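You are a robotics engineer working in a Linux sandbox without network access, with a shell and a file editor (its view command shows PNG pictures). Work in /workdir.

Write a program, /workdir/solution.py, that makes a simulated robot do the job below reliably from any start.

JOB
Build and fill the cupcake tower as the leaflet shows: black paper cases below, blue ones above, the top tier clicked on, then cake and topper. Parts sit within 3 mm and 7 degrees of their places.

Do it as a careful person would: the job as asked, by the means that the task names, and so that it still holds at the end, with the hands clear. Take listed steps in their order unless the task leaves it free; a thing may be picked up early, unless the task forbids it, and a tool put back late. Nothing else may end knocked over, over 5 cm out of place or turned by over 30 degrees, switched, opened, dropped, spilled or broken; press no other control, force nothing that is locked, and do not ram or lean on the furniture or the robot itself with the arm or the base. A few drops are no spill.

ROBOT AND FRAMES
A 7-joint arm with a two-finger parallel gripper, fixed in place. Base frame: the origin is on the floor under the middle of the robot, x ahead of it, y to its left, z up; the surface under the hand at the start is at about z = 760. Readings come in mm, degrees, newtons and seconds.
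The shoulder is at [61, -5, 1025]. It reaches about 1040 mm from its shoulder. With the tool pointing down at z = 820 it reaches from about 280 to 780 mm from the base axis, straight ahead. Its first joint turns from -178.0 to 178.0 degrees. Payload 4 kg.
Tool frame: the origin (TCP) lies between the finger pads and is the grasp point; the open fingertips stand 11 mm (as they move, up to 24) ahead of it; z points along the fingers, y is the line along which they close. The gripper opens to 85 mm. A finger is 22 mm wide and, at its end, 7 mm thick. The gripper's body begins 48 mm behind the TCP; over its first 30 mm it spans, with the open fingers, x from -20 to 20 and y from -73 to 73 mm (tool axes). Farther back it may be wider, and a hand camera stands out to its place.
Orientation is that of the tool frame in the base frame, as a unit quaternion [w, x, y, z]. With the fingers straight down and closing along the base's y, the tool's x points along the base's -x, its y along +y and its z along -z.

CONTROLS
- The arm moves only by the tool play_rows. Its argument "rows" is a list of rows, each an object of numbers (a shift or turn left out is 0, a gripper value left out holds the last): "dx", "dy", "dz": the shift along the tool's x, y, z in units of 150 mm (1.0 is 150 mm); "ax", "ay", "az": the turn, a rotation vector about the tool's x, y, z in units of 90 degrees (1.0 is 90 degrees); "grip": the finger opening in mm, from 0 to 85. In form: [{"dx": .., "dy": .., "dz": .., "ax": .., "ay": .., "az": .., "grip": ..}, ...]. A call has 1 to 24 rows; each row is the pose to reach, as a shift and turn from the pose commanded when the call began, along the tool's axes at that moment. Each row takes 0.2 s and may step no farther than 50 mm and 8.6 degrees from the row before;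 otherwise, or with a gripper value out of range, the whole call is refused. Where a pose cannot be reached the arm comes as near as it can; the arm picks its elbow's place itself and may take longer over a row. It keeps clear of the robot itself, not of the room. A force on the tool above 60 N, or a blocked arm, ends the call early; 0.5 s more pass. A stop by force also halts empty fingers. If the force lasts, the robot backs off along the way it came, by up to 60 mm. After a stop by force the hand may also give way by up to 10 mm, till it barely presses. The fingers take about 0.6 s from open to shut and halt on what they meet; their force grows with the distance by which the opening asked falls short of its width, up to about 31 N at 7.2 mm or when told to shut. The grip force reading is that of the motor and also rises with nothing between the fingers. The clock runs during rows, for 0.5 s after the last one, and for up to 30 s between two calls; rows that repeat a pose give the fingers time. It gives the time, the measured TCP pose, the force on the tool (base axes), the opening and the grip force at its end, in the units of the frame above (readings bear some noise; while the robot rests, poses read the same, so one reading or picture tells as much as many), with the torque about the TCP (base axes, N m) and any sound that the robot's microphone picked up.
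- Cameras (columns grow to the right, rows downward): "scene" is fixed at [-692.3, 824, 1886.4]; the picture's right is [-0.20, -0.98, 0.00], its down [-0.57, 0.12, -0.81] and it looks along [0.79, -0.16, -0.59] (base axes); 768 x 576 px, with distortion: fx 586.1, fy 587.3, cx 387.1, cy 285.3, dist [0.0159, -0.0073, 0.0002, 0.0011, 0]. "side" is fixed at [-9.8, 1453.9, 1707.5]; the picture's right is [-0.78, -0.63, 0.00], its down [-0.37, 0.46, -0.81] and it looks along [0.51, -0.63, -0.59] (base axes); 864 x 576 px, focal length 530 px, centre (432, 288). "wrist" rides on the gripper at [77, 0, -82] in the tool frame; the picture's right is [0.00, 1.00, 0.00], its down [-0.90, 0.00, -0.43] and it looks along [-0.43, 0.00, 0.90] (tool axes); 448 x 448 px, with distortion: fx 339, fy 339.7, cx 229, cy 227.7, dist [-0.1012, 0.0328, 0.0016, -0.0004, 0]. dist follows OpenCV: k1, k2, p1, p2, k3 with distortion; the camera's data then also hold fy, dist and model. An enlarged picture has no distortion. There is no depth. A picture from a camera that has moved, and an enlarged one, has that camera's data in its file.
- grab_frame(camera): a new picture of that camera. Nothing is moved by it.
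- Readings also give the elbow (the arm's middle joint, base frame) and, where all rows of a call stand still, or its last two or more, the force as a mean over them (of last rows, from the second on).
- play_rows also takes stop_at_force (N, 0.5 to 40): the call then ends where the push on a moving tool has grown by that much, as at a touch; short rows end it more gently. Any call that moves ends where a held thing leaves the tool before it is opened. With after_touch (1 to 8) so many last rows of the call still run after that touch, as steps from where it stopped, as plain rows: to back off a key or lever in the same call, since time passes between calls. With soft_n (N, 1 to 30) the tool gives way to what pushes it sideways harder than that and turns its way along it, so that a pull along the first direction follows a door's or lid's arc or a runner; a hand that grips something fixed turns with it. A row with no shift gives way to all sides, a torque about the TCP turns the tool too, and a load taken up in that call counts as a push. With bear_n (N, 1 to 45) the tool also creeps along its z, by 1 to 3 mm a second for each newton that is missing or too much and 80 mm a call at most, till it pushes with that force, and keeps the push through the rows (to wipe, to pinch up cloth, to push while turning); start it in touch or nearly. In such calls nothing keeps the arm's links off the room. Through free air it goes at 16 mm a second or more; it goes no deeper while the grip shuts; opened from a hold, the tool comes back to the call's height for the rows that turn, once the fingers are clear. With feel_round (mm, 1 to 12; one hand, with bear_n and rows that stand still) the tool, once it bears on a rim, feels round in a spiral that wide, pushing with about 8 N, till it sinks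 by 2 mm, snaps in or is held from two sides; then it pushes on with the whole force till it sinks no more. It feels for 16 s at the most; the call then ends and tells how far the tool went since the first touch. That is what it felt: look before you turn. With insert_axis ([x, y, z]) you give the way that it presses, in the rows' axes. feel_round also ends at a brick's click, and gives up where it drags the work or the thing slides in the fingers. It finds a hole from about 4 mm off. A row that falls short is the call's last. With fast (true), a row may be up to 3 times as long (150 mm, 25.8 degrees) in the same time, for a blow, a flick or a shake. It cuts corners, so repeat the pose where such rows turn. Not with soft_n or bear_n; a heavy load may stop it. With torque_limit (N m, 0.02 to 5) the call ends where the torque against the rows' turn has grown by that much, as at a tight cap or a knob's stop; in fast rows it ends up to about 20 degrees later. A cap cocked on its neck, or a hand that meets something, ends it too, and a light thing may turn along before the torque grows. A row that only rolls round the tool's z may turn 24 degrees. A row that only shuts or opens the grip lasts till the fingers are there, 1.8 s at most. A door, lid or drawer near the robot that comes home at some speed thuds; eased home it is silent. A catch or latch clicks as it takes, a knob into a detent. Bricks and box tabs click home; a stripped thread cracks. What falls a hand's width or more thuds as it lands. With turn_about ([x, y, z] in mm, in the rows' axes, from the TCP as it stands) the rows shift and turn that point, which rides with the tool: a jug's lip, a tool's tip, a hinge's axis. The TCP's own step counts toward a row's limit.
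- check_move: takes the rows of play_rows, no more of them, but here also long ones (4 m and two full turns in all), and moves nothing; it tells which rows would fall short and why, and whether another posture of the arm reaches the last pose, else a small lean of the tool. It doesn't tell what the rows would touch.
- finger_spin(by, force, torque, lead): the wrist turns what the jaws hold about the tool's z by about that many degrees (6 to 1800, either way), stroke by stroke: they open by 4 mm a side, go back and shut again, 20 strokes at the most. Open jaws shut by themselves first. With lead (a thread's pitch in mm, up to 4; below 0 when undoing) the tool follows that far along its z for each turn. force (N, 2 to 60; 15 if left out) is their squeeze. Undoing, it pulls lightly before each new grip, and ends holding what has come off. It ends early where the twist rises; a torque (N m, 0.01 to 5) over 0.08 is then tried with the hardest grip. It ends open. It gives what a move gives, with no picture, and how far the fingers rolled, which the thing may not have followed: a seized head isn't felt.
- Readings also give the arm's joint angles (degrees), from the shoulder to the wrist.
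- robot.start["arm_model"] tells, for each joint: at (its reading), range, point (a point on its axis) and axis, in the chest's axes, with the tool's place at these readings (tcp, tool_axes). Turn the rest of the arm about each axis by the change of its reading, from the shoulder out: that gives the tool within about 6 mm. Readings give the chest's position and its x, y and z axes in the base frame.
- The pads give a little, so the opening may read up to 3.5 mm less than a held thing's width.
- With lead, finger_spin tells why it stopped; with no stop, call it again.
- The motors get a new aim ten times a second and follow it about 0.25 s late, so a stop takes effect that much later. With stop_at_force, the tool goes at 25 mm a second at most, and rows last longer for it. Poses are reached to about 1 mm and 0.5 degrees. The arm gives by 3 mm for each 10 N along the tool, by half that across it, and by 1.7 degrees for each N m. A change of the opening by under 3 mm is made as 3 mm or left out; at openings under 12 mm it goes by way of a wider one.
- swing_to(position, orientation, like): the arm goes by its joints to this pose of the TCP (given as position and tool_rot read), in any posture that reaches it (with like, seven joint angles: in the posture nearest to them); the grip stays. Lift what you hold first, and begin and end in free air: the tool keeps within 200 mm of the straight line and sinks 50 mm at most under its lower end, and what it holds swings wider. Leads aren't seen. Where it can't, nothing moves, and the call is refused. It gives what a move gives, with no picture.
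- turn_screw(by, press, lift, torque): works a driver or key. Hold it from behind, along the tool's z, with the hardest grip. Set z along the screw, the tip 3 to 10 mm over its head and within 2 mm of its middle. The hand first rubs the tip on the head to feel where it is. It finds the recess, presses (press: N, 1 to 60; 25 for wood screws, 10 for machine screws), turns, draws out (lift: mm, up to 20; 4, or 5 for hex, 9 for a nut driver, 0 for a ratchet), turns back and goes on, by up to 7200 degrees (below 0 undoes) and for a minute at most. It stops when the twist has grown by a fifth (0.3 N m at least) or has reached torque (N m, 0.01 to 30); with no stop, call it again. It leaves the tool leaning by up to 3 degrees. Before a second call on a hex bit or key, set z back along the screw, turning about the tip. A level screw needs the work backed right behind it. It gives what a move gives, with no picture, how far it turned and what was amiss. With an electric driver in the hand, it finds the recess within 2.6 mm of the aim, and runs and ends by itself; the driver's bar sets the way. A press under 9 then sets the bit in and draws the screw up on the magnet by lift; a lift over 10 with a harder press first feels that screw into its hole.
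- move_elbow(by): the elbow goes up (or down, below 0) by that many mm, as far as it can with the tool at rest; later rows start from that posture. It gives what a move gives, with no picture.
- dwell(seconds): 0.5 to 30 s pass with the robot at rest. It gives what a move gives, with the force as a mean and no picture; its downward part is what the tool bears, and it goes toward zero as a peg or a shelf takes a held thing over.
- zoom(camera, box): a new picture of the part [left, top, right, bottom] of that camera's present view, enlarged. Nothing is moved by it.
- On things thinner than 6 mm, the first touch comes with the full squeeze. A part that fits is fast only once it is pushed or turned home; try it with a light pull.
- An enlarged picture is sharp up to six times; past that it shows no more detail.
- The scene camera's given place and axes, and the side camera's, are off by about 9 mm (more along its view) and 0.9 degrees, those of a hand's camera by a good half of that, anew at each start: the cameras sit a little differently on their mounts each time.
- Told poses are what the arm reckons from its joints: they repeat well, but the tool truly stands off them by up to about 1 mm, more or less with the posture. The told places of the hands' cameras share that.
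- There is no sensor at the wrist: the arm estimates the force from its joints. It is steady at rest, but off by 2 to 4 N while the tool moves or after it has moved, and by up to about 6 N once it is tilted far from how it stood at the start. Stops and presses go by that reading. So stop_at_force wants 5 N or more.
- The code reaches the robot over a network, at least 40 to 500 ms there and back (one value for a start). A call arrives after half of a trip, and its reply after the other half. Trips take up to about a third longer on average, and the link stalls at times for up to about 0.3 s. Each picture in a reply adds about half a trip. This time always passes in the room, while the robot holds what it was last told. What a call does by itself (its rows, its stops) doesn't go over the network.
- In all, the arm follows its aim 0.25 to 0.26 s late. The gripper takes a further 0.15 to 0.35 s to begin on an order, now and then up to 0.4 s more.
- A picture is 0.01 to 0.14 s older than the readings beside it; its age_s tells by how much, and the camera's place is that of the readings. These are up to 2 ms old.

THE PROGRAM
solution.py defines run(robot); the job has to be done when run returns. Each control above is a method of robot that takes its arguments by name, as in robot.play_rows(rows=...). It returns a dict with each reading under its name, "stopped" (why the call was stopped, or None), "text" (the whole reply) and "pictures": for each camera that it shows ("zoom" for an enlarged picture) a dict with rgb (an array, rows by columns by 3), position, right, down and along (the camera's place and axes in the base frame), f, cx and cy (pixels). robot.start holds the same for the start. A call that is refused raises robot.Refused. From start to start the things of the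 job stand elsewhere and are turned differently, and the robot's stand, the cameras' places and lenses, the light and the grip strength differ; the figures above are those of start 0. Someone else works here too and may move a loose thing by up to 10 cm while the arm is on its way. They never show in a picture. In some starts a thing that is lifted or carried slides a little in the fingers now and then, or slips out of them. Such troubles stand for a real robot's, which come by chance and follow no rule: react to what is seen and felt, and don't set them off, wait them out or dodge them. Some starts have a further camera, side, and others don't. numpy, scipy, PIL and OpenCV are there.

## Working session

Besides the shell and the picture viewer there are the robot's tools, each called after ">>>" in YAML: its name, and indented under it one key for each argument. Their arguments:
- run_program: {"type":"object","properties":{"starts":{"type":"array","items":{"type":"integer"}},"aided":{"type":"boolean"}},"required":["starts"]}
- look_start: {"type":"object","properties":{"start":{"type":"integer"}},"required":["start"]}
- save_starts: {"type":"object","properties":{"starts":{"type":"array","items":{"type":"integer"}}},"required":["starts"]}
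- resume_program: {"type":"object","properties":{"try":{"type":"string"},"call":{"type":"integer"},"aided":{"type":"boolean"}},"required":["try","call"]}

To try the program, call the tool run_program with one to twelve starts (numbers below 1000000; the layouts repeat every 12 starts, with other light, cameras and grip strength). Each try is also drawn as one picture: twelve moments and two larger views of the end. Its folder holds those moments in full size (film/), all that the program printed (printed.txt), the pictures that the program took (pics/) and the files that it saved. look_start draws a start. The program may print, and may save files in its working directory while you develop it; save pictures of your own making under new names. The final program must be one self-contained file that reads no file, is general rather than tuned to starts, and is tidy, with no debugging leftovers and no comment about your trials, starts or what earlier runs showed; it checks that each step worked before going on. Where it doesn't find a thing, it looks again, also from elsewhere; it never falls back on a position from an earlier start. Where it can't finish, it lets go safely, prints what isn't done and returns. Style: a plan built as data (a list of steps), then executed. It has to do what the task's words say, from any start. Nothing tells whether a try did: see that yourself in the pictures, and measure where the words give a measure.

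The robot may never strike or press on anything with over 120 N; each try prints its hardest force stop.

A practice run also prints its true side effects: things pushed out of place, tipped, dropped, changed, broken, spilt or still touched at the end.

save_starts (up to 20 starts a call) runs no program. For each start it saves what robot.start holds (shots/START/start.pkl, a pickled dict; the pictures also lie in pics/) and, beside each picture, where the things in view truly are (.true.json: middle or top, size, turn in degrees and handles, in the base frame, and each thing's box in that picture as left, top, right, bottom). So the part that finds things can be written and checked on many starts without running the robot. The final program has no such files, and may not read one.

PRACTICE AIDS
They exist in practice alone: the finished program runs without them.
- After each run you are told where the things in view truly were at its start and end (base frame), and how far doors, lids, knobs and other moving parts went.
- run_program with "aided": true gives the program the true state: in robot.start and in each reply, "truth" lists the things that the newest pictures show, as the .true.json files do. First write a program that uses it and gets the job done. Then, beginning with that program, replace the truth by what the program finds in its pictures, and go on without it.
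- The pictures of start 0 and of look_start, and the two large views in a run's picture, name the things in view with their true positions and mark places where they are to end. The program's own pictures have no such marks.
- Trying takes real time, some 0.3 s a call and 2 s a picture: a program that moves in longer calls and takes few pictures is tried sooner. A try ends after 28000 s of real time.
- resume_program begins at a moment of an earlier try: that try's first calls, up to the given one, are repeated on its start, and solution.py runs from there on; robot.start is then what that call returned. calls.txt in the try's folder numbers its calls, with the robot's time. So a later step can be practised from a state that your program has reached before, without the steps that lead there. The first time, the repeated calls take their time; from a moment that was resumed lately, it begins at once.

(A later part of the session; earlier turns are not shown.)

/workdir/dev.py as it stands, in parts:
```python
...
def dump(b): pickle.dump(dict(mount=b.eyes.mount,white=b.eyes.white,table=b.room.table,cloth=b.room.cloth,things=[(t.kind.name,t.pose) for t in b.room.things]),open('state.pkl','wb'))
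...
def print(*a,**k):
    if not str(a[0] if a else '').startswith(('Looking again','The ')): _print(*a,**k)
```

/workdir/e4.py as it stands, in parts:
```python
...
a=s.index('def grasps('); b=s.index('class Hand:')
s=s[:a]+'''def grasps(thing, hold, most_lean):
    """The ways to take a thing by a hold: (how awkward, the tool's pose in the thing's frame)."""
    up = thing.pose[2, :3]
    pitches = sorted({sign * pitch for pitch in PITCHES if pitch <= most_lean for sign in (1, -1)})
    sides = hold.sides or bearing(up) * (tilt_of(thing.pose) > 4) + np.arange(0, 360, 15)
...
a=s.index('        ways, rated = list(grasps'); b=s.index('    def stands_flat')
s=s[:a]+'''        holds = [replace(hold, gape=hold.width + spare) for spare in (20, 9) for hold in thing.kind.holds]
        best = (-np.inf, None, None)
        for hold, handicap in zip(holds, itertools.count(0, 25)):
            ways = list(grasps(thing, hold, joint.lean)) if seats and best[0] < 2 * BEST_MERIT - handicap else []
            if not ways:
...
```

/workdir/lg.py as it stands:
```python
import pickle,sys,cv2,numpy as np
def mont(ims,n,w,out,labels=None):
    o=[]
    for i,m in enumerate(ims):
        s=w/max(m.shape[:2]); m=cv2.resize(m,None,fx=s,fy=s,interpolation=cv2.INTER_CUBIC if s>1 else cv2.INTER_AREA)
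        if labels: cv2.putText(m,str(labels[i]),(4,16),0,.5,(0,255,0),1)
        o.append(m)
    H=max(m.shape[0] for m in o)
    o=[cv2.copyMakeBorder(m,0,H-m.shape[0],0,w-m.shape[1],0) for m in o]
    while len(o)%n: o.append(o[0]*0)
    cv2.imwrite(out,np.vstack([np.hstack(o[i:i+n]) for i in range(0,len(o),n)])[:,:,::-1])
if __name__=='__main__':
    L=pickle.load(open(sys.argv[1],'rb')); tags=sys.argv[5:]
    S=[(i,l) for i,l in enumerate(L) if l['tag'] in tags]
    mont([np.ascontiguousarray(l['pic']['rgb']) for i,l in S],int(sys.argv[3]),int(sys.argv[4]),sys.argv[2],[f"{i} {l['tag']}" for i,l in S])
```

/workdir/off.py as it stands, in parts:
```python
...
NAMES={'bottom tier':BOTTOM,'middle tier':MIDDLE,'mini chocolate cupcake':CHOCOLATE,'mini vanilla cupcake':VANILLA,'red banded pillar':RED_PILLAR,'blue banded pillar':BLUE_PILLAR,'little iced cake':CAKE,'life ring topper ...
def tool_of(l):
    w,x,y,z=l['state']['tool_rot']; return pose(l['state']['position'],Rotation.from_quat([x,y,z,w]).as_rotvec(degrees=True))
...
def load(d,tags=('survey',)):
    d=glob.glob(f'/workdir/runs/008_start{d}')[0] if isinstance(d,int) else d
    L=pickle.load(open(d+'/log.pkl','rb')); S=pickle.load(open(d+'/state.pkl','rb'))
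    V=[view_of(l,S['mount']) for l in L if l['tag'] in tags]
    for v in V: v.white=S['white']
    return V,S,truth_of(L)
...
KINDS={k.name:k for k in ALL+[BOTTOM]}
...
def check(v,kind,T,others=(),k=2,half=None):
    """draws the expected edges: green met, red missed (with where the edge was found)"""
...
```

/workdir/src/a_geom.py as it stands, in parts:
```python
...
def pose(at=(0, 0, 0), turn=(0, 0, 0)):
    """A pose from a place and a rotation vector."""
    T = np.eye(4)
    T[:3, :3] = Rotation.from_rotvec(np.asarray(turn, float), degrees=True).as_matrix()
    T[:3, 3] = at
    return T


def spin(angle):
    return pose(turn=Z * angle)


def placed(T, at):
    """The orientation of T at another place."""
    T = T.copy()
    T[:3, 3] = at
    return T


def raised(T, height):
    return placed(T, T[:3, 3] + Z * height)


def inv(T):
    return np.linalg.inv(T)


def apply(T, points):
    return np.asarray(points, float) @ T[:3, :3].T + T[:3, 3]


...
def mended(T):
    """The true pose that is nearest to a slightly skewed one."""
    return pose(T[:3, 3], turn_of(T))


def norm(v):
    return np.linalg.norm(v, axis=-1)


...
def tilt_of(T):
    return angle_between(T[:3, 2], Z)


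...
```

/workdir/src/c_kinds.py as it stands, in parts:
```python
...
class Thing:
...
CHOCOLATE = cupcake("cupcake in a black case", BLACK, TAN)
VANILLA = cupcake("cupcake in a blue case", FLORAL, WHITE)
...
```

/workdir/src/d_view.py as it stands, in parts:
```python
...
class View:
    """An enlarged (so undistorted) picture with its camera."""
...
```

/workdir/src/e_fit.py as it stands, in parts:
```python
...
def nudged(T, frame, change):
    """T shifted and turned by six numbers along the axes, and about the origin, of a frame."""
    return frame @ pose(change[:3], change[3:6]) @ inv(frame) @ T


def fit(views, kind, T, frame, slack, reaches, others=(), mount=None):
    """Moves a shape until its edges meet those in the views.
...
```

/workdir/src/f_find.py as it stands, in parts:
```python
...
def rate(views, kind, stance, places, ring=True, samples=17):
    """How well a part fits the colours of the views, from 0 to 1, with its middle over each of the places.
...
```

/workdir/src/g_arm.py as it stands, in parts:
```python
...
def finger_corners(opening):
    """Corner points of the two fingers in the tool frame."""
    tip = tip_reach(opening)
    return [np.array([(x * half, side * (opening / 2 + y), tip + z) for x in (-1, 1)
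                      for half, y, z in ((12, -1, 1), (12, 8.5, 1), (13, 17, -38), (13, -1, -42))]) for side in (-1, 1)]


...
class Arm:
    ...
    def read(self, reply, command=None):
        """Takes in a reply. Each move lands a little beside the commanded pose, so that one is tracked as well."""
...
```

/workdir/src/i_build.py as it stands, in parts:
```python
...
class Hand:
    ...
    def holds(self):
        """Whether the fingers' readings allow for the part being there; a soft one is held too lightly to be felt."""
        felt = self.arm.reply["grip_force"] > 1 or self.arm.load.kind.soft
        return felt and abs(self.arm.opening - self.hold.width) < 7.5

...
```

```bash
cd /workdir && cat off.py && cat > o82.py <<'E'
# variants of measure_load on the in-hand pictures of cupcakes over the tower
from off import *
from multiprocessing import Pool
loads=pickle.load(open('loads.pkl','rb'))
def one(k):
    name,i,S,seated,l=loads[k]; A=tool_of(l)
    t=min(l['truth'],key=lambda t:norm(np.array(t['centre'])-A[:3,3])); kind=NAMES[t['name']]
    if kind not in (VANILLA,CHOCOLATE) or norm(np.array(t['centre'])-A[:3,3])>30: return None
    hold=kind.holds[0]; o=l['state']['opening']
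    fingers=[apply(A,c) for c in finger_corners(o)]
    v=View(l['pic'],S['mount'],fingers,S['white'],2.3*448/(kind.size+18)); others=[Thing(KINDS[n],T,True) for n,T in seated]
    T0=pose(np.array(t['centre'])-Z*24+Z*.7)@spin(t['yaw']); H=inv(A)@T0; T0=A@pose(-Y*apply(H,Z*hold.height)[1])@H
    pads=placed(A,apply(T0,Z*hold.height)); out={}
    for tag,plus,near,far in VAR:
        sq=A@np.diag([1,min((o+plus)/hold.width,1),1,1])@inv(A)
        def att(st,sl,re):
            T,met,_=fit([v],kind,sq@st,pads,sl,re,others); return met,mended(inv(sq)@T)
        met,T=att(T0,near,(4,2,1,1)); m0=met; used=0
        if met<.8:
            sl=np.arange(-4,16,.5); sc=rate([v],kind,T0,-sl[:,None]*Z,False,121)
            for j,(st,s,re) in enumerate(((raised(T0,-sl[sc.argmax()]),near,(4,2,1,1)),(T0,far,(13,8,4,2,1)))):
                if met<.8:
                    m=att(st,s,re)
                    if m[0]>max(met+.12,.55): met,T=m; used=j+1
        foot=A[:3,:3].T@((T[:3,3]-T0[:3,3])*[1,1,0])
        out[tag]=(m0,met,used,tilt_of(T),foot[0],foot[1])
    return name,i,kind is VANILLA,t['tilt'],out
VAR=eval(sys.argv[1])
with Pool(2) as p: R=[r for r in p.map(one,[k for k in range(len(loads))],8) if r]
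pickle.dump(R,open('o82.pkl','wb'))
print(len(R),'true tilt',np.unique([r[3] for r in R],return_counts=True))
for tag,*_ in VAR:
  for van in (0,1):
    M=np.array([r[4][tag] for r in R if r[2]==van and r[3]<=2])
    print(tag,'van' if van else 'cho',len(M),'near met 1/10/50',np.percentile(M[:,0],[1,10,50]).round(2),'final min %.2f'%M[:,1].min(),'far used',(M[:,2]==2).sum(),'tilt 50/90/99/100',np.percentile(M[:,3],[50,90,99,100]).round(1),'|x|',np.percentile(abs(M[:,4]),[50,90,99,100]).round(1),'|y|',np.percentile(abs(M[:,5]),[50,90,99,100]).round(1))
E
export OMP_NUM_THREADS=1; time python3 o82.py "[('old',1,[.8,.4,2.5,.7,2.5,1.5],[4,.5,8,5,10,4]),('y.8',1,[.8,.8,2.5,.7,2.5,1.5],[4,1,8,1,10,4]),('y.8+2',2,[.8,.8,2.5,.7,2.5,1.5],[4,1,8,1,10,4]),('tight',1,[.8,.6,2.5,.4,1.2,1.5],[4,.8,8,.5,10,4])]"
```

```text
import glob,os
exec(''.join(open(f).read() for f in sorted(glob.glob('/workdir/'+os.environ.get('SRC','src')+'/*.py'))))
import pickle,sys,time
TAG=['']
def P(*a): pass
def DEBUG(*a): pass
from lg import mont
NAMES={'bottom tier':BOTTOM,'middle tier':MIDDLE,'mini chocolate cupcake':CHOCOLATE,'mini vanilla cupcake':VANILLA,'red banded pillar':RED_PILLAR,'blue banded pillar':BLUE_PILLAR,'little iced cake':CAKE,'life ring topper':TOPPER}
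def tool_of(l):
    w,x,y,z=l['state']['tool_rot']; return pose(l['state']['position'],Rotation.from_quat([x,y,z,w]).as_rotvec(degrees=True))
def view_of(l,mount=np.eye(4)):
    return View(l['pic'],mount,[apply(tool_of(l),c) for c in finger_corners(l['state']['opening'])])
def truth_of(L):
    T={}
    for l in L:
        for t in l['truth'] or []: T[(t['name'],tuple(np.round(np.array(t['centre'])/20)))]=t
    return list(T.values())
def draw(view,things,m=None):
    m=view.rgb.copy() if m is None else m
    for t in things:
        for p in outline(view,t.kind.lathes,t.pose,spacing=2)[1]: m[int(p[1]+.5),int(p[0]+.5)]=(0,255,0)
    return m
def load(d,tags=('survey',)):
    d=glob.glob(f'/workdir/runs/008_start{d}')[0] if isinstance(d,int) else d
    L=pickle.load(open(d+'/log.pkl','rb')); S=pickle.load(open(d+'/state.pkl','rb'))
    V=[view_of(l,S['mount']) for l in L if l['tag'] in tags]
    for v in V: v.white=S['white']
    return V,S,truth_of(L)
ALL=[MIDDLE,TOP,CAKE,RED_PILLAR,BLUE_PILLAR,TOPPER]+[CHOCOLATE]*6+[VANILLA]*4
KINDS={k.name:k for k in ALL+[BOTTOM]}
def report(found,TT):
    o=[]
    for f in found:
        m=f.middle; k=f.kind; t=min(TT,key=lambda t:norm(m[:2]-t['centre'][:2])); d=norm(m[:2]-t['centre'][:2])
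        if k is TOP: o.append('top z%.1f t%d'%(f.pose[2,3],tilt_of(f.pose)))
        elif k.beads is not None and t['tilt']<5 and abs(wrap(bearing(f.pose[:3,0])-t['yaw'],180))>8: o.append('yaw%d'%wrap(bearing(f.pose[:3,0])-t['yaw'],180))
        elif NAMES[t['name']] is not k or d>4 or abs(tilt_of(f.pose)-t['tilt'])>7 or t['tilt']>5: o.append('%s=%s d%d t%d/%d'%(k.name[-10:],t['name'][:8],d,tilt_of(f.pose),t['tilt']))
    return o,[k.name for k in Counter(ALL)-Counter(f.kind for f in found)]
def check(v,kind,T,others=(),k=2,half=None):
    """draws the expected edges: green met, red missed (with where the edge was found)"""
    m=cv2.resize(v.rgb,None,fx=k,fy=k,interpolation=cv2.INTER_CUBIC)
    pts,px,n,st,sc=outline(v,kind.lathes,T,others,max(.6,2.5*norm(T[:3,3]-v.eye)/v.f))
    if len(pts):
        off,s=find_edges(v,px,n,st,sc,1.5); ok=(s>16)&(np.abs(off/sc)<.45+.6/sc)
        for p,nn,o,ss,g in zip(px,n,off,s,ok):
            a=tuple(int(x) for x in (p+.5)*k); b=tuple(int(x) for x in (p+o*nn+.5)*k)
            cv2.circle(m,a,2,(0,255,0) if g else (255,0,0) if ss>16 else (255,0,255),-1)
            if ss>16: cv2.line(m,a,b,(255,255,0),1)
    if kind.beads is not None:
        b,f,_,_,ok=match_beads(v,kind,T)
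        for p,q in zip(v.project(apply(T,b))[::8],f[::8]): cv2.circle(m,tuple(int(x) for x in (p+.5)*k),5,(0,255,0),1); cv2.circle(m,tuple(int(x) for x in (q+.5)*k),2,(0,255,255),-1)
    c=v.project(apply(T,Z*kind.height/2))*k; h=int(v.f*(half or kind.size)/norm(T[:3,3]-v.eye)*k*1.1)
    return np.ascontiguousarray(m[max(int(c[1])-h,0):int(c[1])+h,max(int(c[0])-h,0):int(c[0])+h])
def opened(d):
    d=glob.glob(f'/workdir/runs/{d}*')[0]
    L=pickle.load(open(d+'/log.pkl','rb')); S=pickle.load(open(d+'/state.pkl','rb'))
    def V(i):
        v=view_of(L[i],S['mount']); v.white=S['white']; return v
    return L,S,V
504 true tilt (array([0, 1, 2, 3, 4, 5, 6]), array([170, 296,  13,   9,  11,   4,   1]))
old cho 301 near met 1/10/50 [0.75 0.84 0.92] final min 0.72 far used 1 tilt 50/90/99/100 [0.5 1.  1.5 2.5] |x| [0.4 0.9 1.6 2. ] |y| [0.3 0.6 0.9 1. ]
old van 178 near met 1/10/50 [0.64 0.72 0.85] final min 0.61 far used 6 tilt 50/90/99/100 [1.1 2.2 4.  6. ] |x| [0.7 1.5 2.6 3.3] |y| [0.2 0.7 1.2 2.2]
y.8 cho 301 near met 1/10/50 [0.77 0.83 0.92] final min 0.75 far used 0 tilt 50/90/99/100 [0.5 1.  1.5 2.5] |x| [0.4 0.9 1.6 2. ] |y| [0.3 0.7 1.  1.1]
y.8 van 178 near met 1/10/50 [0.65 0.72 0.86] final min 0.64 far used 3 tilt 50/90/99/100 [1.  2.2 3.2 5.1] |x| [0.8 1.5 2.2 2.3] |y| [0.3 0.8 1.2 1.3]
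y.8+2 cho 301 near met 1/10/50 [0.78 0.85 0.92] final min 0.76 far used 0 tilt 50/90/99/100 [0.6 1.  1.6 2.4] |x| [0.5 1.2 1.7 1.9] |y| [0.3 0.7 1.  1.3]
y.8+2 van 178 near met 1/10/50 [0.6  0.75 0.84] final min 0.62 far used 5 tilt 50/90/99/100 [0.8 1.7 4.5 6.7] |x| [0.6 1.5 2.5 3.3] |y| [0.3 0.7 1.1 1.1]
tight cho 301 near met 1/10/50 [0.76 0.84 0.92] final min 0.74 far used 0 tilt 50/90/99/100 [0.4 0.8 1.2 2.2] |x| [0.4 0.9 1.6 2. ] |y| [0.3 0.6 1.  1.1]
tight van 178 near met 1/10/50 [0.64 0.71 0.85] final min 0.63 far used 6 tilt 50/90/99/100 [0.5 1.  3.4 5.1] |x| [0.5 1.1 2.7 3.4] |y| [0.3 0.7 1.  1.2]
real	5m21.573s
user	10m16.508s
sys	0m5.845s
```

```bash
cd /workdir && cat > o83.py <<'E'
from off import *
loads={(a[0],a[1]):a for a in pickle.load(open('loads.pkl','rb'))}
R=[r for r in pickle.load(open('o82.pkl','rb')) if r[2] and r[3]<=2]
R.sort(key=lambda r:-max(r[4][t][3] for t in r[4])); ims=[]
for r in R[:6]:
    print(r[:4],{t:np.round(v,1).tolist() for t,v in r[4].items()})
    name,i,S,seated,l=loads[r[:2]]; A=tool_of(l); t=min(l['truth'],key=lambda t:norm(np.array(t['centre'])-A[:3,3])); kind=VANILLA; hold=kind.holds[0]; o=l['state']['opening']
    v=View(l['pic'],S['mount'],[apply(A,c) for c in finger_corners(o)],S['white'],2.3*448/(kind.size+18)); others=[Thing(KINDS[n],T,True) for n,T in seated]
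    T0=pose(np.array(t['centre'])-Z*24+Z*.7)@spin(t['yaw']); H=inv(A)@T0; T0=A@pose(-Y*apply(H,Z*hold.height)[1])@H
    sq=A@np.diag([1,min((o+1)/hold.width,1),1,1])@inv(A)
    T,met,_=fit([v],kind,sq@T0,placed(A,apply(T0,Z*hold.height)),[.8,.8,2.5,.2,.2,1.5],(4,2,1,1),others)
    ims.append(check(v,kind,T,others,2))
mont(ims,3,480,'v/a.png')
E
python3 o83.py; sed -n 1,132p src/c_kinds.py | grep -n -i -A16 "def cupcake"
```

```text
('056_start474', 76, True, 0) {'old': [0.8, 0.8, 0.0, 1.1, -0.7, -0.3], 'y.8': [0.8, 0.8, 0.0, 1.1, -0.7, -0.3], 'y.8+2': [0.8, 0.9, 2.0, 6.7, -0.2, -0.4], 'tight': [0.8, 0.8, 0.0, 0.7, -0.8, -0.3]}
('056_start424', 80, True, 1) {'old': [0.7, 0.8, 2.0, 6.0, -3.3, 2.2], 'y.8': [0.6, 0.6, 0.0, 2.0, 1.2, -0.4], 'y.8+2': [0.7, 0.7, 0.0, 0.8, -0.1, -0.3], 'tight': [0.7, 0.7, 0.0, 0.7, 0.4, -0.6]}
('056_start424', 107, True, 0) {'old': [0.8, 0.8, 0.0, 1.4, 0.0, 0.1], 'y.8': [0.7, 0.8, 2.0, 5.1, 0.3, 0.2], 'y.8+2': [0.8, 0.8, 0.0, 0.2, -1.0, 0.1], 'tight': [0.7, 0.8, 2.0, 5.1, 0.3, 0.2]}
('039_start1003', 93, True, 1) {'old': [0.6, 0.6, 0.0, 0.9, 0.2, 0.0], 'y.8': [0.7, 0.7, 0.0, 0.7, 0.2, -0.4], 'y.8+2': [0.5, 0.7, 2.0, 4.7, 0.6, -0.3], 'tight': [0.6, 0.6, 0.0, 0.2, -0.2, -0.3]}
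('045_start88', 189, True, 0) {'old': [0.6, 0.8, 2.0, 4.0, -2.7, -1.2], 'y.8': [0.7, 0.7, 0.0, 2.2, -1.3, -0.9], 'y.8+2': [0.6, 0.7, 2.0, 4.4, -3.3, -1.0], 'tight': [0.5, 0.7, 2.0, 3.3, -2.9, -0.7]}
('039_start1231', 82, True, 2) {'old': [0.8, 0.8, 0.0, 1.8, -0.7, 0.1], 'y.8': [0.8, 0.8, 0.0, 2.0, -0.9, 0.2], 'y.8+2': [0.7, 0.8, 2.0, 4.4, -2.3, 0.4], 'tight': [0.8, 0.8, 0.0, 0.9, -0.4, 0.2]}
97:def cupcake(name, case, icing):
98-    paper = [(0, .5, case), (17.95, .5, case), (22.35, 28.4, icing), (0, 28.4, icing)]
99-    swirl = [(20, -3, icing), (22.5, 2.3, icing), (21.2, 5.2, icing), (16.7, 10.5, UNKNOWN), (17, 17, UNKNOWN),
100-             (12, 20, TRIM), (0, 20, TRIM)]
101-    rope = np.array([(-3.3, 3.65, 50.05), (1, 11.65, 50), (6.5, -2.1, 47.5), (13.3, -8.7, 43.5)])
102-    return Kind(name, [Lathe(paper), Lathe(swirl, pose((-.75, 0, 30), (5, -.8, 0)))], [(23, 0, 40), (19, 40, 55)],
103-                [Hold(30, 45, 16, 40.7)], [(81, 17.5, 0), (125, 39, 0)], beads=rope, soft=True)
104-
105-
106-def life_ring():
107-    tube = [(13 + 5 * x, 4.05 * y, WHITE) for x, y, _ in heading(np.arange(10, 371, 20))]
108-    stick = [(0, 0, WHITE), (2, 0, WHITE), (2, 5, UNKNOWN), (2, 18, WHITE), (2, 33, WHITE)]       # partly in a stand
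109-    return [Lathe(tube, pose(Z * 50, X * 90) @ spin(45), stripes=40), Lathe(stick)]
110-
111-
112-BOTTOM_WELLS, MIDDLE_WELLS = wells(6, 76.1, 0), wells(4, 52.1, 45)
113-BOTTOM = Kind("bottom tier", tier(104.65, 28, 36, BOTTOM_WELLS), [(105, 0, 28), (16, 28, 36), (10, 36, 48)],
```

View /workdir/v/a.png

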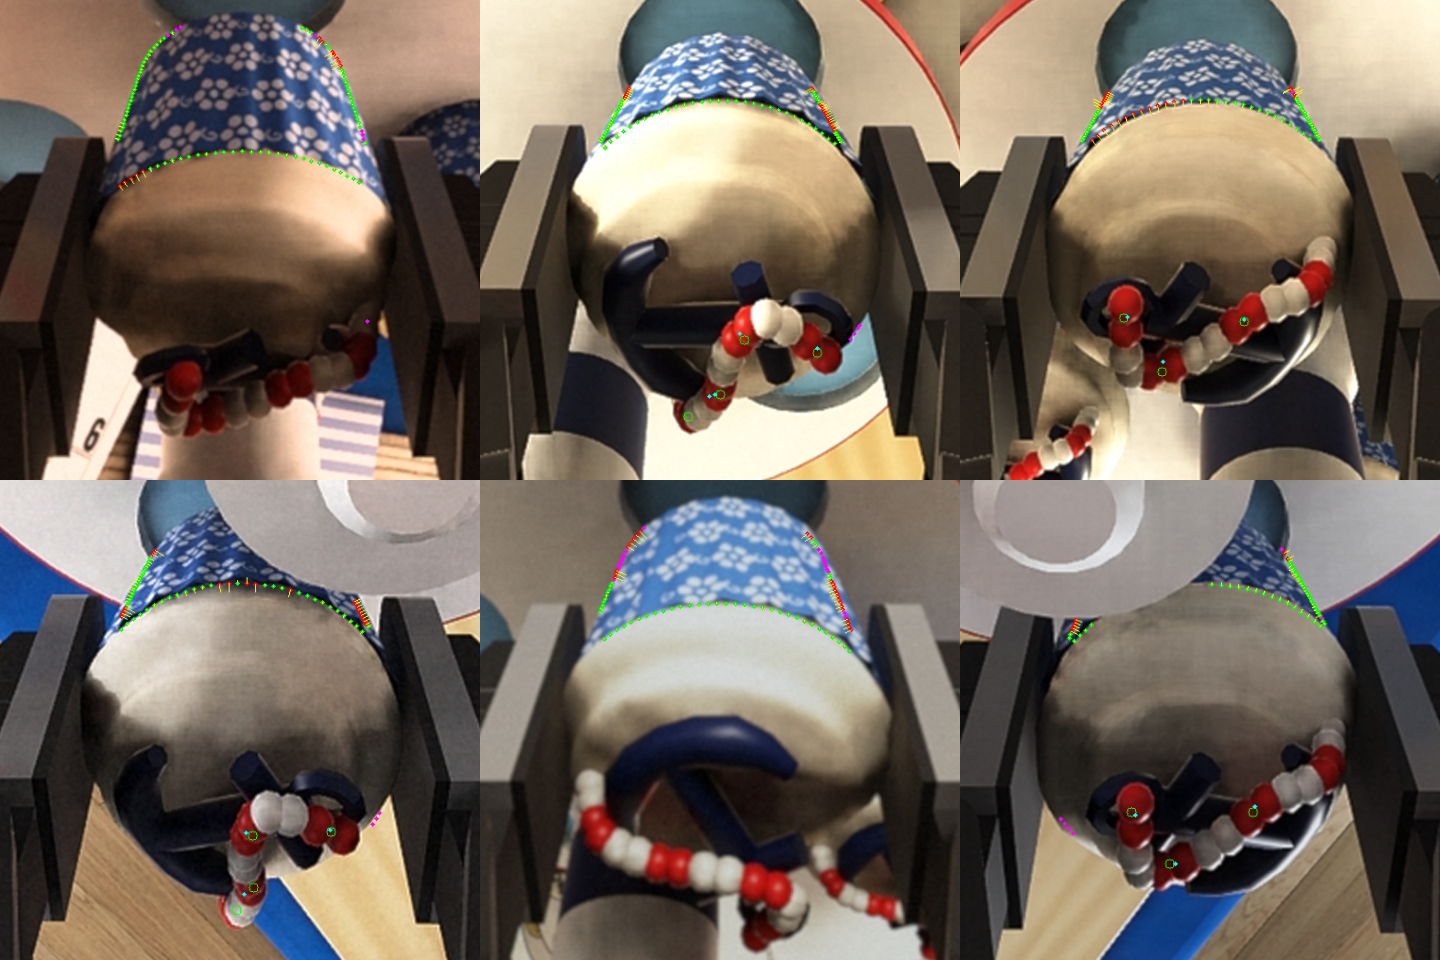

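```bash
cd /workdir && cat > o84.py <<'E'
# each fit of measure_load by itself, on the in-hand pictures of cupcakes over the tower; also with a false prior (as if it had swung or slid)
from off import *
from multiprocessing import Pool
loads=pickle.load(open('loads.pkl','rb'))
TIGHT,NEAR,FAR=[.8,.6,2.5,.4,1.2,1.5],[.8,.6,2.5,.4,2.5,1.5],[4,.8,8,.5,10,4]
def one(k):
    name,i,S,seated,l=loads[k]; A=tool_of(l)
    t=min(l['truth'],key=lambda t:norm(np.array(t['centre'])-A[:3,3])); kind=NAMES[t['name']]
    if kind is not VANILLA and t['tilt']<3 and k%4: return None
    hold=kind.holds[0]; o=l['state']['opening']
    v=View(l['pic'],S['mount'],[apply(A,c) for c in finger_corners(o)],S['white'],2.3*448/(kind.size+18)); others=[Thing(KINDS[n],T,True) for n,T in seated]
    T0=pose(np.array(t['centre'])-Z*24+Z*.7)@spin(t['yaw']); H=inv(A)@T0; T0=A@pose(-Y*apply(H,Z*hold.height)[1])@H
    out={}; sq=A@np.diag([1,min((o+1)/hold.width,1),1,1])@inv(A); rs=np.random.RandomState(k)
    for case,ch in (('still',np.zeros(6)),('moved',np.array([rs.uniform(-2,2),0,-rs.uniform(0,5),0,rs.choice([-1,1])*rs.uniform(3,12),0]))):
        T1=nudged(T0,placed(A,apply(T0,Z*hold.height)),ch); pads=placed(A,apply(T1,Z*hold.height))
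        def att(st,sl,re):
            T,met,_=fit([v],kind,sq@st,pads,sl,re,others); T=mended(inv(sq)@T); foot=A[:3,:3].T@((T[:3,3]-T0[:3,3])*[1,1,0])
            return met,tilt_of(T),foot[0],foot[1],T[2,3]-T0[2,3]
        sl=np.arange(-4,16,.5); sc=rate([v],kind,T1,-sl[:,None]*Z,False,121); Ts=raised(T1,-sl[sc.argmax()])
        out[case]=[att(T1,TIGHT,(4,2,1,1)),att(Ts,TIGHT,(4,2,1,1)),att(T1,NEAR,(4,2,1,1)),att(Ts,NEAR,(4,2,1,1)),att(T1,FAR,(13,8,4,2,1))]
    return name,i,kind is VANILLA,t['tilt'],out
with Pool(2) as p: R=[r for r in p.map(one,range(len(loads)),8) if r]
pickle.dump(R,open('o84.pkl','wb'))
E
export OMP_NUM_THREADS=1; time python3 o84.py
```

```text
real	6m9.109s
user	11m48.032s
sys	0m4.757s
```

```bash
cd /workdir && cat > o85.py <<'E'
import pickle,numpy as np
R=pickle.load(open('o84.pkl','rb'))
def pol(F,first,seq):
    b=F[first]
    for j,enough,gain in seq:
        if b[0]<enough and F[j][0]>max(b[0]+gain,.55): b=F[j]
    return b
def ev(tag,first,seq):
    s=tag.ljust(26)
    for case in ('still','moved'):
        for van in (0,1):
            M=np.array([pol(r[4][case],first,seq) for r in R if r[2]==van and r[3]<=2]); d=np.hypot(M[:,2],M[:,3])
            s+=' | %s %s d90 %.1f >2:%2d >3:%2d lost%d'%(case[0],'cv'[van],np.percentile(d,90),(d>2).sum(),(d>3).sum(),(M[:,0]<.45).sum())
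    print(s)
print(sum(1 for r in R if r[2] and r[3]<=2),sum(1 for r in R if not r[2] and r[3]<=2))
ev('near',2,[(3,.8,.12),(4,.8,.12)])
ev('near far.7',2,[(3,.8,.12),(4,.7,.15)])
ev('tight',0,[(1,.8,.12),(4,.8,.12)])
ev('tight,near',0,[(2,.8,.08),(3,.8,.1),(4,.8,.12)])
ev('tight,nearslid',0,[(3,.8,.12),(4,.8,.12)])
ev('tight,nearslid far.7',0,[(3,.8,.12),(4,.7,.15)])
ev('tight,nearslid far.9',0,[(3,.9,.12),(4,.9,.12)])
ev('tight only',0,[])
ev('far only',4,[])
for r in R:
    if r[3]>=3: print(r[0],r[1],'van' if r[2] else 'cho',r[3],' '.join('%.2f/%.1f/%.1f'%(f[0],f[1],f[2]) for f in [r[4]['still'][j] for j in (0,2,4)]))
E
python3 o85.py
```

```text
178 80
near                       | s c d90 1.1 >2: 0 >3: 0 lost0 | s v d90 1.6 >2: 4 >3: 0 lost0 | m c d90 1.9 >2: 8 >3: 6 lost0 | m v d90 4.6 >2:84 >3:43 lost0
near far.7                 | s c d90 1.1 >2: 0 >3: 0 lost0 | s v d90 1.6 >2: 3 >3: 0 lost0 | m c d90 3.8 >2:13 >3:10 lost0 | m v d90 5.1 >2:92 >3:57 lost0
tight                      | s c d90 1.1 >2: 0 >3: 0 lost0 | s v d90 1.1 >2: 3 >3: 2 lost0 | m c d90 3.5 >2:10 >3: 9 lost0 | m v d90 5.0 >2:84 >3:53 lost0
tight,near                 | s c d90 1.1 >2: 0 >3: 0 lost0 | s v d90 1.1 >2: 2 >3: 0 lost0 | m c d90 2.2 >2: 9 >3: 7 lost0 | m v d90 4.8 >2:85 >3:47 lost0
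tight,nearslid             | s c d90 1.1 >2: 0 >3: 0 lost0 | s v d90 1.1 >2: 2 >3: 0 lost0 | m c d90 2.3 >2: 9 >3: 8 lost0 | m v d90 5.0 >2:81 >3:46 lost0
tight,nearslid far.7       | s c d90 1.1 >2: 0 >3: 0 lost0 | s v d90 1.1 >2: 1 >3: 0 lost0 | m c d90 4.1 >2:14 >3:13 lost0 | m v d90 5.1 >2:94 >3:61 lost0
tight,nearslid far.9       | s c d90 1.1 >2: 0 >3: 0 lost0 | s v d90 1.1 >2: 3 >3: 1 lost0 | m c d90 2.3 >2: 9 >3: 8 lost0 | m v d90 4.7 >2:80 >3:44 lost0
tight only                 | s c d90 1.1 >2: 0 >3: 0 lost0 | s v d90 1.1 >2: 0 >3: 0 lost0 | m c d90 5.9 >2:65 >3:53 lost20 | m v d90 6.2 >2:149 >3:122 lost27
far only                   | s c d90 1.6 >2: 7 >3: 3 lost0 | s v d90 2.1 >2:25 >3: 4 lost0 | m c d90 3.4 >2:10 >3: 9 lost0 | m v d90 3.3 >2:52 >3:22 lost0
039_start1001 40 cho 5 0.71/0.6/-0.4 0.71/0.8/-0.4 0.76/0.9/-0.2
039_start1003 98 van 5 0.68/0.7/-0.8 0.78/3.3/-2.2 0.87/5.2/-3.5
039_start1006 35 cho 3 0.82/0.7/0.3 0.82/0.8/0.3 0.86/1.5/0.5
039_start1011 117 van 3 0.82/0.4/0.0 0.81/0.5/0.1 0.79/1.9/0.8
039_start1219 30 cho 4 0.60/0.3/0.6 0.60/0.4/0.6 0.69/0.5/1.1
039_start1219 90 van 4 0.62/0.3/0.1 0.71/1.2/-0.7 0.68/1.5/0.9
039_start70 49 cho 3 0.63/0.4/-0.5 0.63/0.5/-0.4 0.67/0.6/-0.7
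044_start73 24 cho 3 0.87/1.1/0.2 0.87/1.2/0.2 0.87/1.7/0.6
044_start73 129 van 6 0.67/0.5/0.1 0.71/1.8/0.9 0.79/5.3/1.7
044_start80 47 cho 3 0.87/0.4/0.3 0.87/0.4/0.3 0.89/0.5/0.4
044_start80 68 cho 3 1.00/0.6/0.8 0.99/1.4/1.2 1.00/1.0/1.2
045_start83 326 van 3 0.46/0.5/0.1 0.58/2.1/1.0 0.70/1.8/0.2
045_start87 197 van 4 0.68/0.5/0.1 0.70/1.5/0.6 0.76/4.1/1.3
046_start300 57 cho 4 0.67/0.3/0.1 0.67/0.3/0.1 0.69/0.6/0.2
046_start301 65 van 3 0.59/0.6/-0.6 0.58/2.7/0.7 0.66/4.1/0.9
046_start302 45 cho 4 0.77/0.5/0.3 0.77/0.5/0.3 0.82/1.1/0.8
046_start307 25 cho 4 0.65/0.6/-0.8 0.69/1.1/-0.9 0.75/1.0/-1.1
046_start307 82 van 5 0.76/1.2/-1.2 0.74/1.9/-1.4 0.76/1.1/-1.5
046_start309 30 cho 4 0.56/0.5/-0.3 0.57/0.5/0.0 0.59/0.7/0.0
056_start300 35 cho 4 0.62/0.2/0.2 0.62/0.2/0.2 0.62/0.3/0.2
056_start300 68 van 4 0.81/0.3/-0.8 0.82/0.4/-0.7 0.85/0.7/-0.9
056_start422 40 cho 3 0.81/0.4/0.5 0.81/0.5/0.5 0.84/0.6/0.7
056_start424 88 van 5 0.85/1.0/-1.6 0.80/2.7/-2.4 0.80/2.8/-2.6
056_start458 43 cho 4 0.64/0.6/-0.1 0.63/0.7/-0.1 0.68/0.9/0.8
056_start491 29 cho 4 0.65/0.8/0.1 0.68/1.2/0.0 0.68/1.6/0.2
```

```bash
cd /workdir && python3 - <<'E'
import pickle,re
R=pickle.load(open('o84.pkl','rb'))
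for r in R:
    if r[3]>=4:
        print('==',r[:4])
        L=open('runs/'+r[0]+'/log.txt').read().split('\n')
        k=[i for i,l in enumerate(L) if re.match(r'  #\d+ pic %d '%(r[1]+1),l)][0]
        j=k
        while 'hover' not in L[j]: j-=1
        e=k
        while not L[e].startswith('judge') and 'TROUBLE' not in L[e]: e+=1
        for l in L[j:k]:
            if l.startswith(('load','measure')): print('   ',re.sub(r' +',' ',re.sub(r'a b\w+ case|rate.*','',l))[:110])
            elif ' pic ' in l: print('   ',l.split()[2])
        print('   ',L[e][:60])
E
```

```text
== ('039_start1001', 40, False, 5)
    39
    measure [-22.1 694.4 768.6] y-88.3 t0.5 d [ 0.7 -0.4 0.3] [ 0.3 -0.4 2.4] met 0.98 
    40
    load [-0.4 1.3 38.2] y60.2 t178.5 d [-0.3 1.3 1.1] [-1.4 -0.5 0.1] met 0.85 
    judge [-0.8 -0.3  0.7] turn 2.8
== ('039_start1003', 98, True, 5)
    97
    measure [514.2 266.6 768.7] y-108.6 t0.5 d [ 0.7 -0.2 0. ] [ 0.1 -0.5 0.6] met 0.98 
    98
    load [-2.3 -0.6 37.7] y-136.0 t176.5 d [-2.5 -0.5 1.6] [ 0.7 -3.3 -1.1] met 0.81 
    judge [-0.5 -0.8  2.3] turn 8.1
== ('039_start1219', 30, False, 4)
    29
    measure [408.1 372.6 769.3] y4.7 t0.4 d [-0.1 -0.2 0.3] [0.4 0.2 0.2] met 0.84 
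    30
    load [ 0.6 -1. 36.7] y-179.7 t178.7 d [ 0.9 -0.9 0.7] [1.1 0.5 0.2] met 0.74 
    load [ 0.6 -1. 36.9] y-179.7 t178.7 d [ 0.8 -0.9 0.9] [1.1 0.5 0.1] met 0.74 
    load [ 0.4 -1.9 36.7] y-178.8 t176.8 d [ 0.6 -1.8 0.7] [3. 0.2 1. ] met 0.83 
    judge [ 0.1 -0.5  0.3] turn 0.7
== ('039_start1219', 90, True, 4)
    89
    measure [513.9 440.7 769.3] y118.4 t1.1 d [ 1.8 -2.4 0.3] [ 0.8 -0.7 2.8] met 0.82 
    90
    load [-0.2 -0.2 36.7] y30.1 t178.5 d [-0.3 -0.2 1.6] [ 0.7 -1.1 -0.1] met 0.73 
    load [-0.2 -0.2 37.5] y30.0 t178.8 d [-0.4 -0.2 2.3] [ 0.8 -0.6 -0.2] met 0.73 
    load [ 2.3 -2.1 37.7] y30.8 t175.3 d [ 2.1 -2.1 2.6] [3.9 2.9 0.6] met 0.94 
    judge [-0.7  0.1  0.2] turn 0.4
== ('044_start73', 129, True, 6)
    127
    measure [163.4 660.4 767.9] y-68.8 t1.0 d [ 0.2 -0.7 0.1] [-0.9 -0.4 -0.2] met 0.70 
    128
    load [ 0.6 0.2 36.4] y124.6 t179.2 d [0.9 0.1 1.1] [ -0.3 0.7 -85.5] met 0.25 
    load [ 0.8 -0.1 40.4] y-134.9 t178.8 d [ 1.2 -0.2 5.1] [-0.1 1.4 15. ] met 0.36 
    load [-3.3 3.1 39.3] y-138.2 t171.6 d [-2.9 3. 4. ] [-6.8 -4.5 11.7] met 0.71 
    129
    load [-2.9 2.9 39.9] y-138.6 t171.6 d [ 0.4 -0.2 0.6] [-0.1 0.1 -0.5] met 0.67 
    load [-2.8 2.9 39.6] y-138.6 t171.4 d [ 0.5 -0.2 0.3] [-0.3 -0.1 -0.5] met 0.71 
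    load [-4.5 4. 38. ] y-140.4 t167.5 d [-1.2 0.9 -1.3] [-1.8 -4.1 -2.3] met 0.89 
    judge [-0.7 -1.4  2.4] turn 5.6
== ('045_start87', 197, True, 4)
    196
    measure [178.3 566.4 769.6] y-24.7 t0.3 d [-0.1 -0.4 -0.1] [0.2 0.2 5.3] met 0.85 
    197
    load [-0.1 -0.2 39.4] y30.3 t178.9 d [-0.4 -0.2 3.3] [-0.2 -1. 0.3] met 0.62 
    load [ 1.5 0.5 40.7] y30.2 t177.7 d [1.2 0.5 4.6] [-0.7 2.3 0.1] met 0.59 
    load [ 2.4 1.8 38.9] y33.2 t176.0 d [2. 1.8 2.8] [-3.5 2. 3.2] met 0.91 
    judge [-0.7 -1.2  0.3] turn 1.7
== ('046_start300', 57, False, 4)
    56
    measure [296.6 603.4 768.7] y35.6 t0.5 d [-0. 0. 0.1] [0.1 0.5 0.8] met 0.94 
    57
    load [ 0.2 -1.1 36.7] y-45.0 t178.4 d [ 0.7 -1. 0.7] [ 1.4 -0. 0.2] met 0.75 
    load [ 0.1 -1.1 37. ] y-45.1 t178.5 d [ 0.6 -1. 1. ] [1.3 0.2 0.1] met 0.75 
    load [ 0. -2. 36.2] y-47.1 t175.8 d [ 0.5 -1.9 0.2] [ 3.9 -1.1 -1.9] met 0.94 
    judge [-0.4  0.3  0.2] turn 1.7
== ('046_start302', 45, False, 4)
    44
    measure [177.1 580.9 769.1] y-139.2 t1.1 d [-0.3 0.2 0.2] [-0. -1.1 2.7] met 0.87 
    45
    load [ 0.7 1.3 36.2] y0.1 t177.9 d [0.4 1.2 0.6] [-1.7 -0.5 -0.1] met 0.85 
    judge [-0.8  0.   0.4] turn 3.1
== ('046_start307', 25, False, 4)
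    24
    measure [538.4 192.8 769. ] y91.4 t0.3 d [0.7 0.5 0.1] [-0.3 0.2 -0.7] met 0.91 
    25
    load [-1.2 0.7 36.5] y45.4 t179.2 d [-0.6 0.6 1.2] [-0.6 -0.4 0.8] met 0.54 
    load [-1.3 0.8 36.9] y45.4 t179.1 d [-0.7 0.7 1.5] [-0.7 -0.2 0.7] met 0.58 
    load [-1.9 2.7 37.6] y45.6 t176.5 d [-1.4 2.6 2.2] [-3.3 -0.3 1. ] met 0.98 
    judge [ 1.1 -0.1 -0.2] turn 1.0
== ('046_start307', 82, True, 5)
    81
    measure [433.9 163.6 769.3] y10.3 t0.4 d [-0.2 -0. 0.3] [0.1 0.4 3. ] met 1.00 
    82
    load [-2.2 0.1 37.1] y59.9 t177.7 d [-1.7 0. 0.8] [-0.3 -2.2 -0.1] met 0.76 
    load [-2.3 0. 37.6] y60.2 t178.0 d [-1.8 0. 1.3] [-0.3 -1.8 0.3] met 0.78 
    load [-0.2 2.5 38.9] y59.4 t175.6 d [0.3 2.4 2.5] [-4. 1.9 -0.5] met 0.85 
    judge [-0.5 -1.   3.6] turn 8.1
== ('046_start309', 30, False, 4)
    29
    measure [301. 547.9 769.4] y37.9 t0.9 d [-0.4 -0.8 -0. ] [0.2 0.9 1.5] met 1.00 
    30
    load [ 0.4 0.5 36.7] y119.9 t178.9 d [0.1 0.5 0.7] [-1. -0.6 -0. ] met 0.71 
    load [ 0.3 0.5 36.9] y120.0 t179.0 d [0.1 0.5 1. ] [-0.9 -0.5 -0. ] met 0.67 
    load [ 0.2 1.7 36.9] y121.0 t176.5 d [-0.1 1.7 0.9] [-3.5 -0.7 1. ] met 0.84 
    judge [-0.5  0.5  0.5] turn 2.7
== ('056_start300', 35, False, 4)
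    34
    measure [164.4 594.8 768.7] y-32.8 t0.9 d [-0.6 -1. 0.1] [0.1 0.8 0. ] met 0.65 
    35
    load [ 1. -0.2 36.8] y135.2 t179.6 d [ 1.1 -0. 1.2] [-0.6 0.5 0.3] met 0.62 
    load [ 0.9 -0.2 37.2] y135.2 t179.6 d [ 1. -0.1 1.6] [-0.6 0.6 0.3] met 0.60 
    load [ 0.6 1.4 37. ] y135.8 t176.6 d [0.8 1.5 1.5] [-3.7 0.2 0.9] met 0.84 
    judge [-0.7  0.7  1. ] turn 1.9
== ('056_start300', 68, True, 4)
    66
    measure [196.2 523.1 768.3] y64.1 t0.8 d [ 1.1 0.2 -0.2] [-0.8 -0.1 -0.7] met 0.95 
    67
    load [ 0.9 -0. 36. ] y149.9 t179.4 d [ 0.8 -0. 0.5] [ 0. 0.5 -0.1] met 0.65 
    load [ 0.9 -0. 36.3] y150.0 t179.1 d [ 0.8 -0. 0.8] [ 0. 0.7 -0. ] met 0.62 
    load [-2.3 3.1 35.6] y147.8 t172.8 d [-2.4 3.1 0.1] [-6.4 -3.4 -2.4] met 0.84 
    68
    load [-1.8 3.5 35.9] y147.5 t172.7 d [0.5 0.4 0.3] [-0.3 0.2 -0.3] met 0.83 
    judge [ 1.  -0.4  4.5] turn 6.9
== ('056_start424', 88, True, 5)
    86
    measure [459.6 501.8 865.4] y-46.9 t9.2 d [-0.9 -0.3 0.1] [-0.7 0.6 0.1] met 0.99 
    87
    load [ 1.2 -0.1 37. ] y148.2 t178.6 d [ 0.9 -0.1 1.4] [-0.2 1.1 -0.9] met 0.56 
    load [ 1.3 -0.1 37.5] y148.2 t178.1 d [ 1. -0. 1.9] [-0.3 1.7 -0.8] met 0.58 
    load [-1.2 2. 34.5] y146.4 t174.7 d [-1.5 2. -1.1] [-3.8 -4. -2.7] met 0.85 
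    88
    load [-2.8 1.9 32.8] y146.7 t173.1 d [-1.6 -0.1 -1.8] [ 0.3 -2.2 0.4] met 0.80 
    judge [0.6 0.1 2.8] turn 5.8
== ('056_start458', 43, False, 4)
    42
    measure [227.3 534.5 768.9] y-33.6 t0.7 d [0.9 1.1 0.2] [0.7 0.1 1.6] met 0.93 
    43
    load [ 0.4 1. 37.7] y-14.4 t178.8 d [0.4 1. 1.8] [-1.2 -0.5 0.8] met 0.72 
    load [-0.2 0.5 38.5] y-14.5 t179.1 d [-0.1 0.6 2.7] [-0.8 -0.5 0.7] met 0.71 
    load [ 0.6 1.9 37. ] y-11.7 t177.0 d [0.7 1.9 1.2] [-3. -0.6 3.4] met 0.93 
    judge [-1.2  1.   0.2] turn 1.3
== ('056_start491', 29, False, 4)
    28
    measure [225. 478.8 768.8] y29.8 t1.0 d [0.6 0.7 0. ] [ 0.9 0.5 -0.3] met 0.74 
    29
    load [ 0.9 -0.3 36.5] y150.2 t178.8 d [ 0.2 -0.4 0.6] [ 1.2 -0.4 0.1] met 0.76 
    load [ 0.9 -0.3 36.6] y150.3 t178.9 d [ 0.2 -0.4 0.7] [ 1.2 -0.4 0.1] met 0.76 
    load [ 1.8 -1.9 35.3] y151.0 t176.5 d [ 1.2 -1.9 -0.6] [ 3.5 -0.2 0.8] met 0.82 
    judge [-0.7  0.2  0.4] turn 3.0
```

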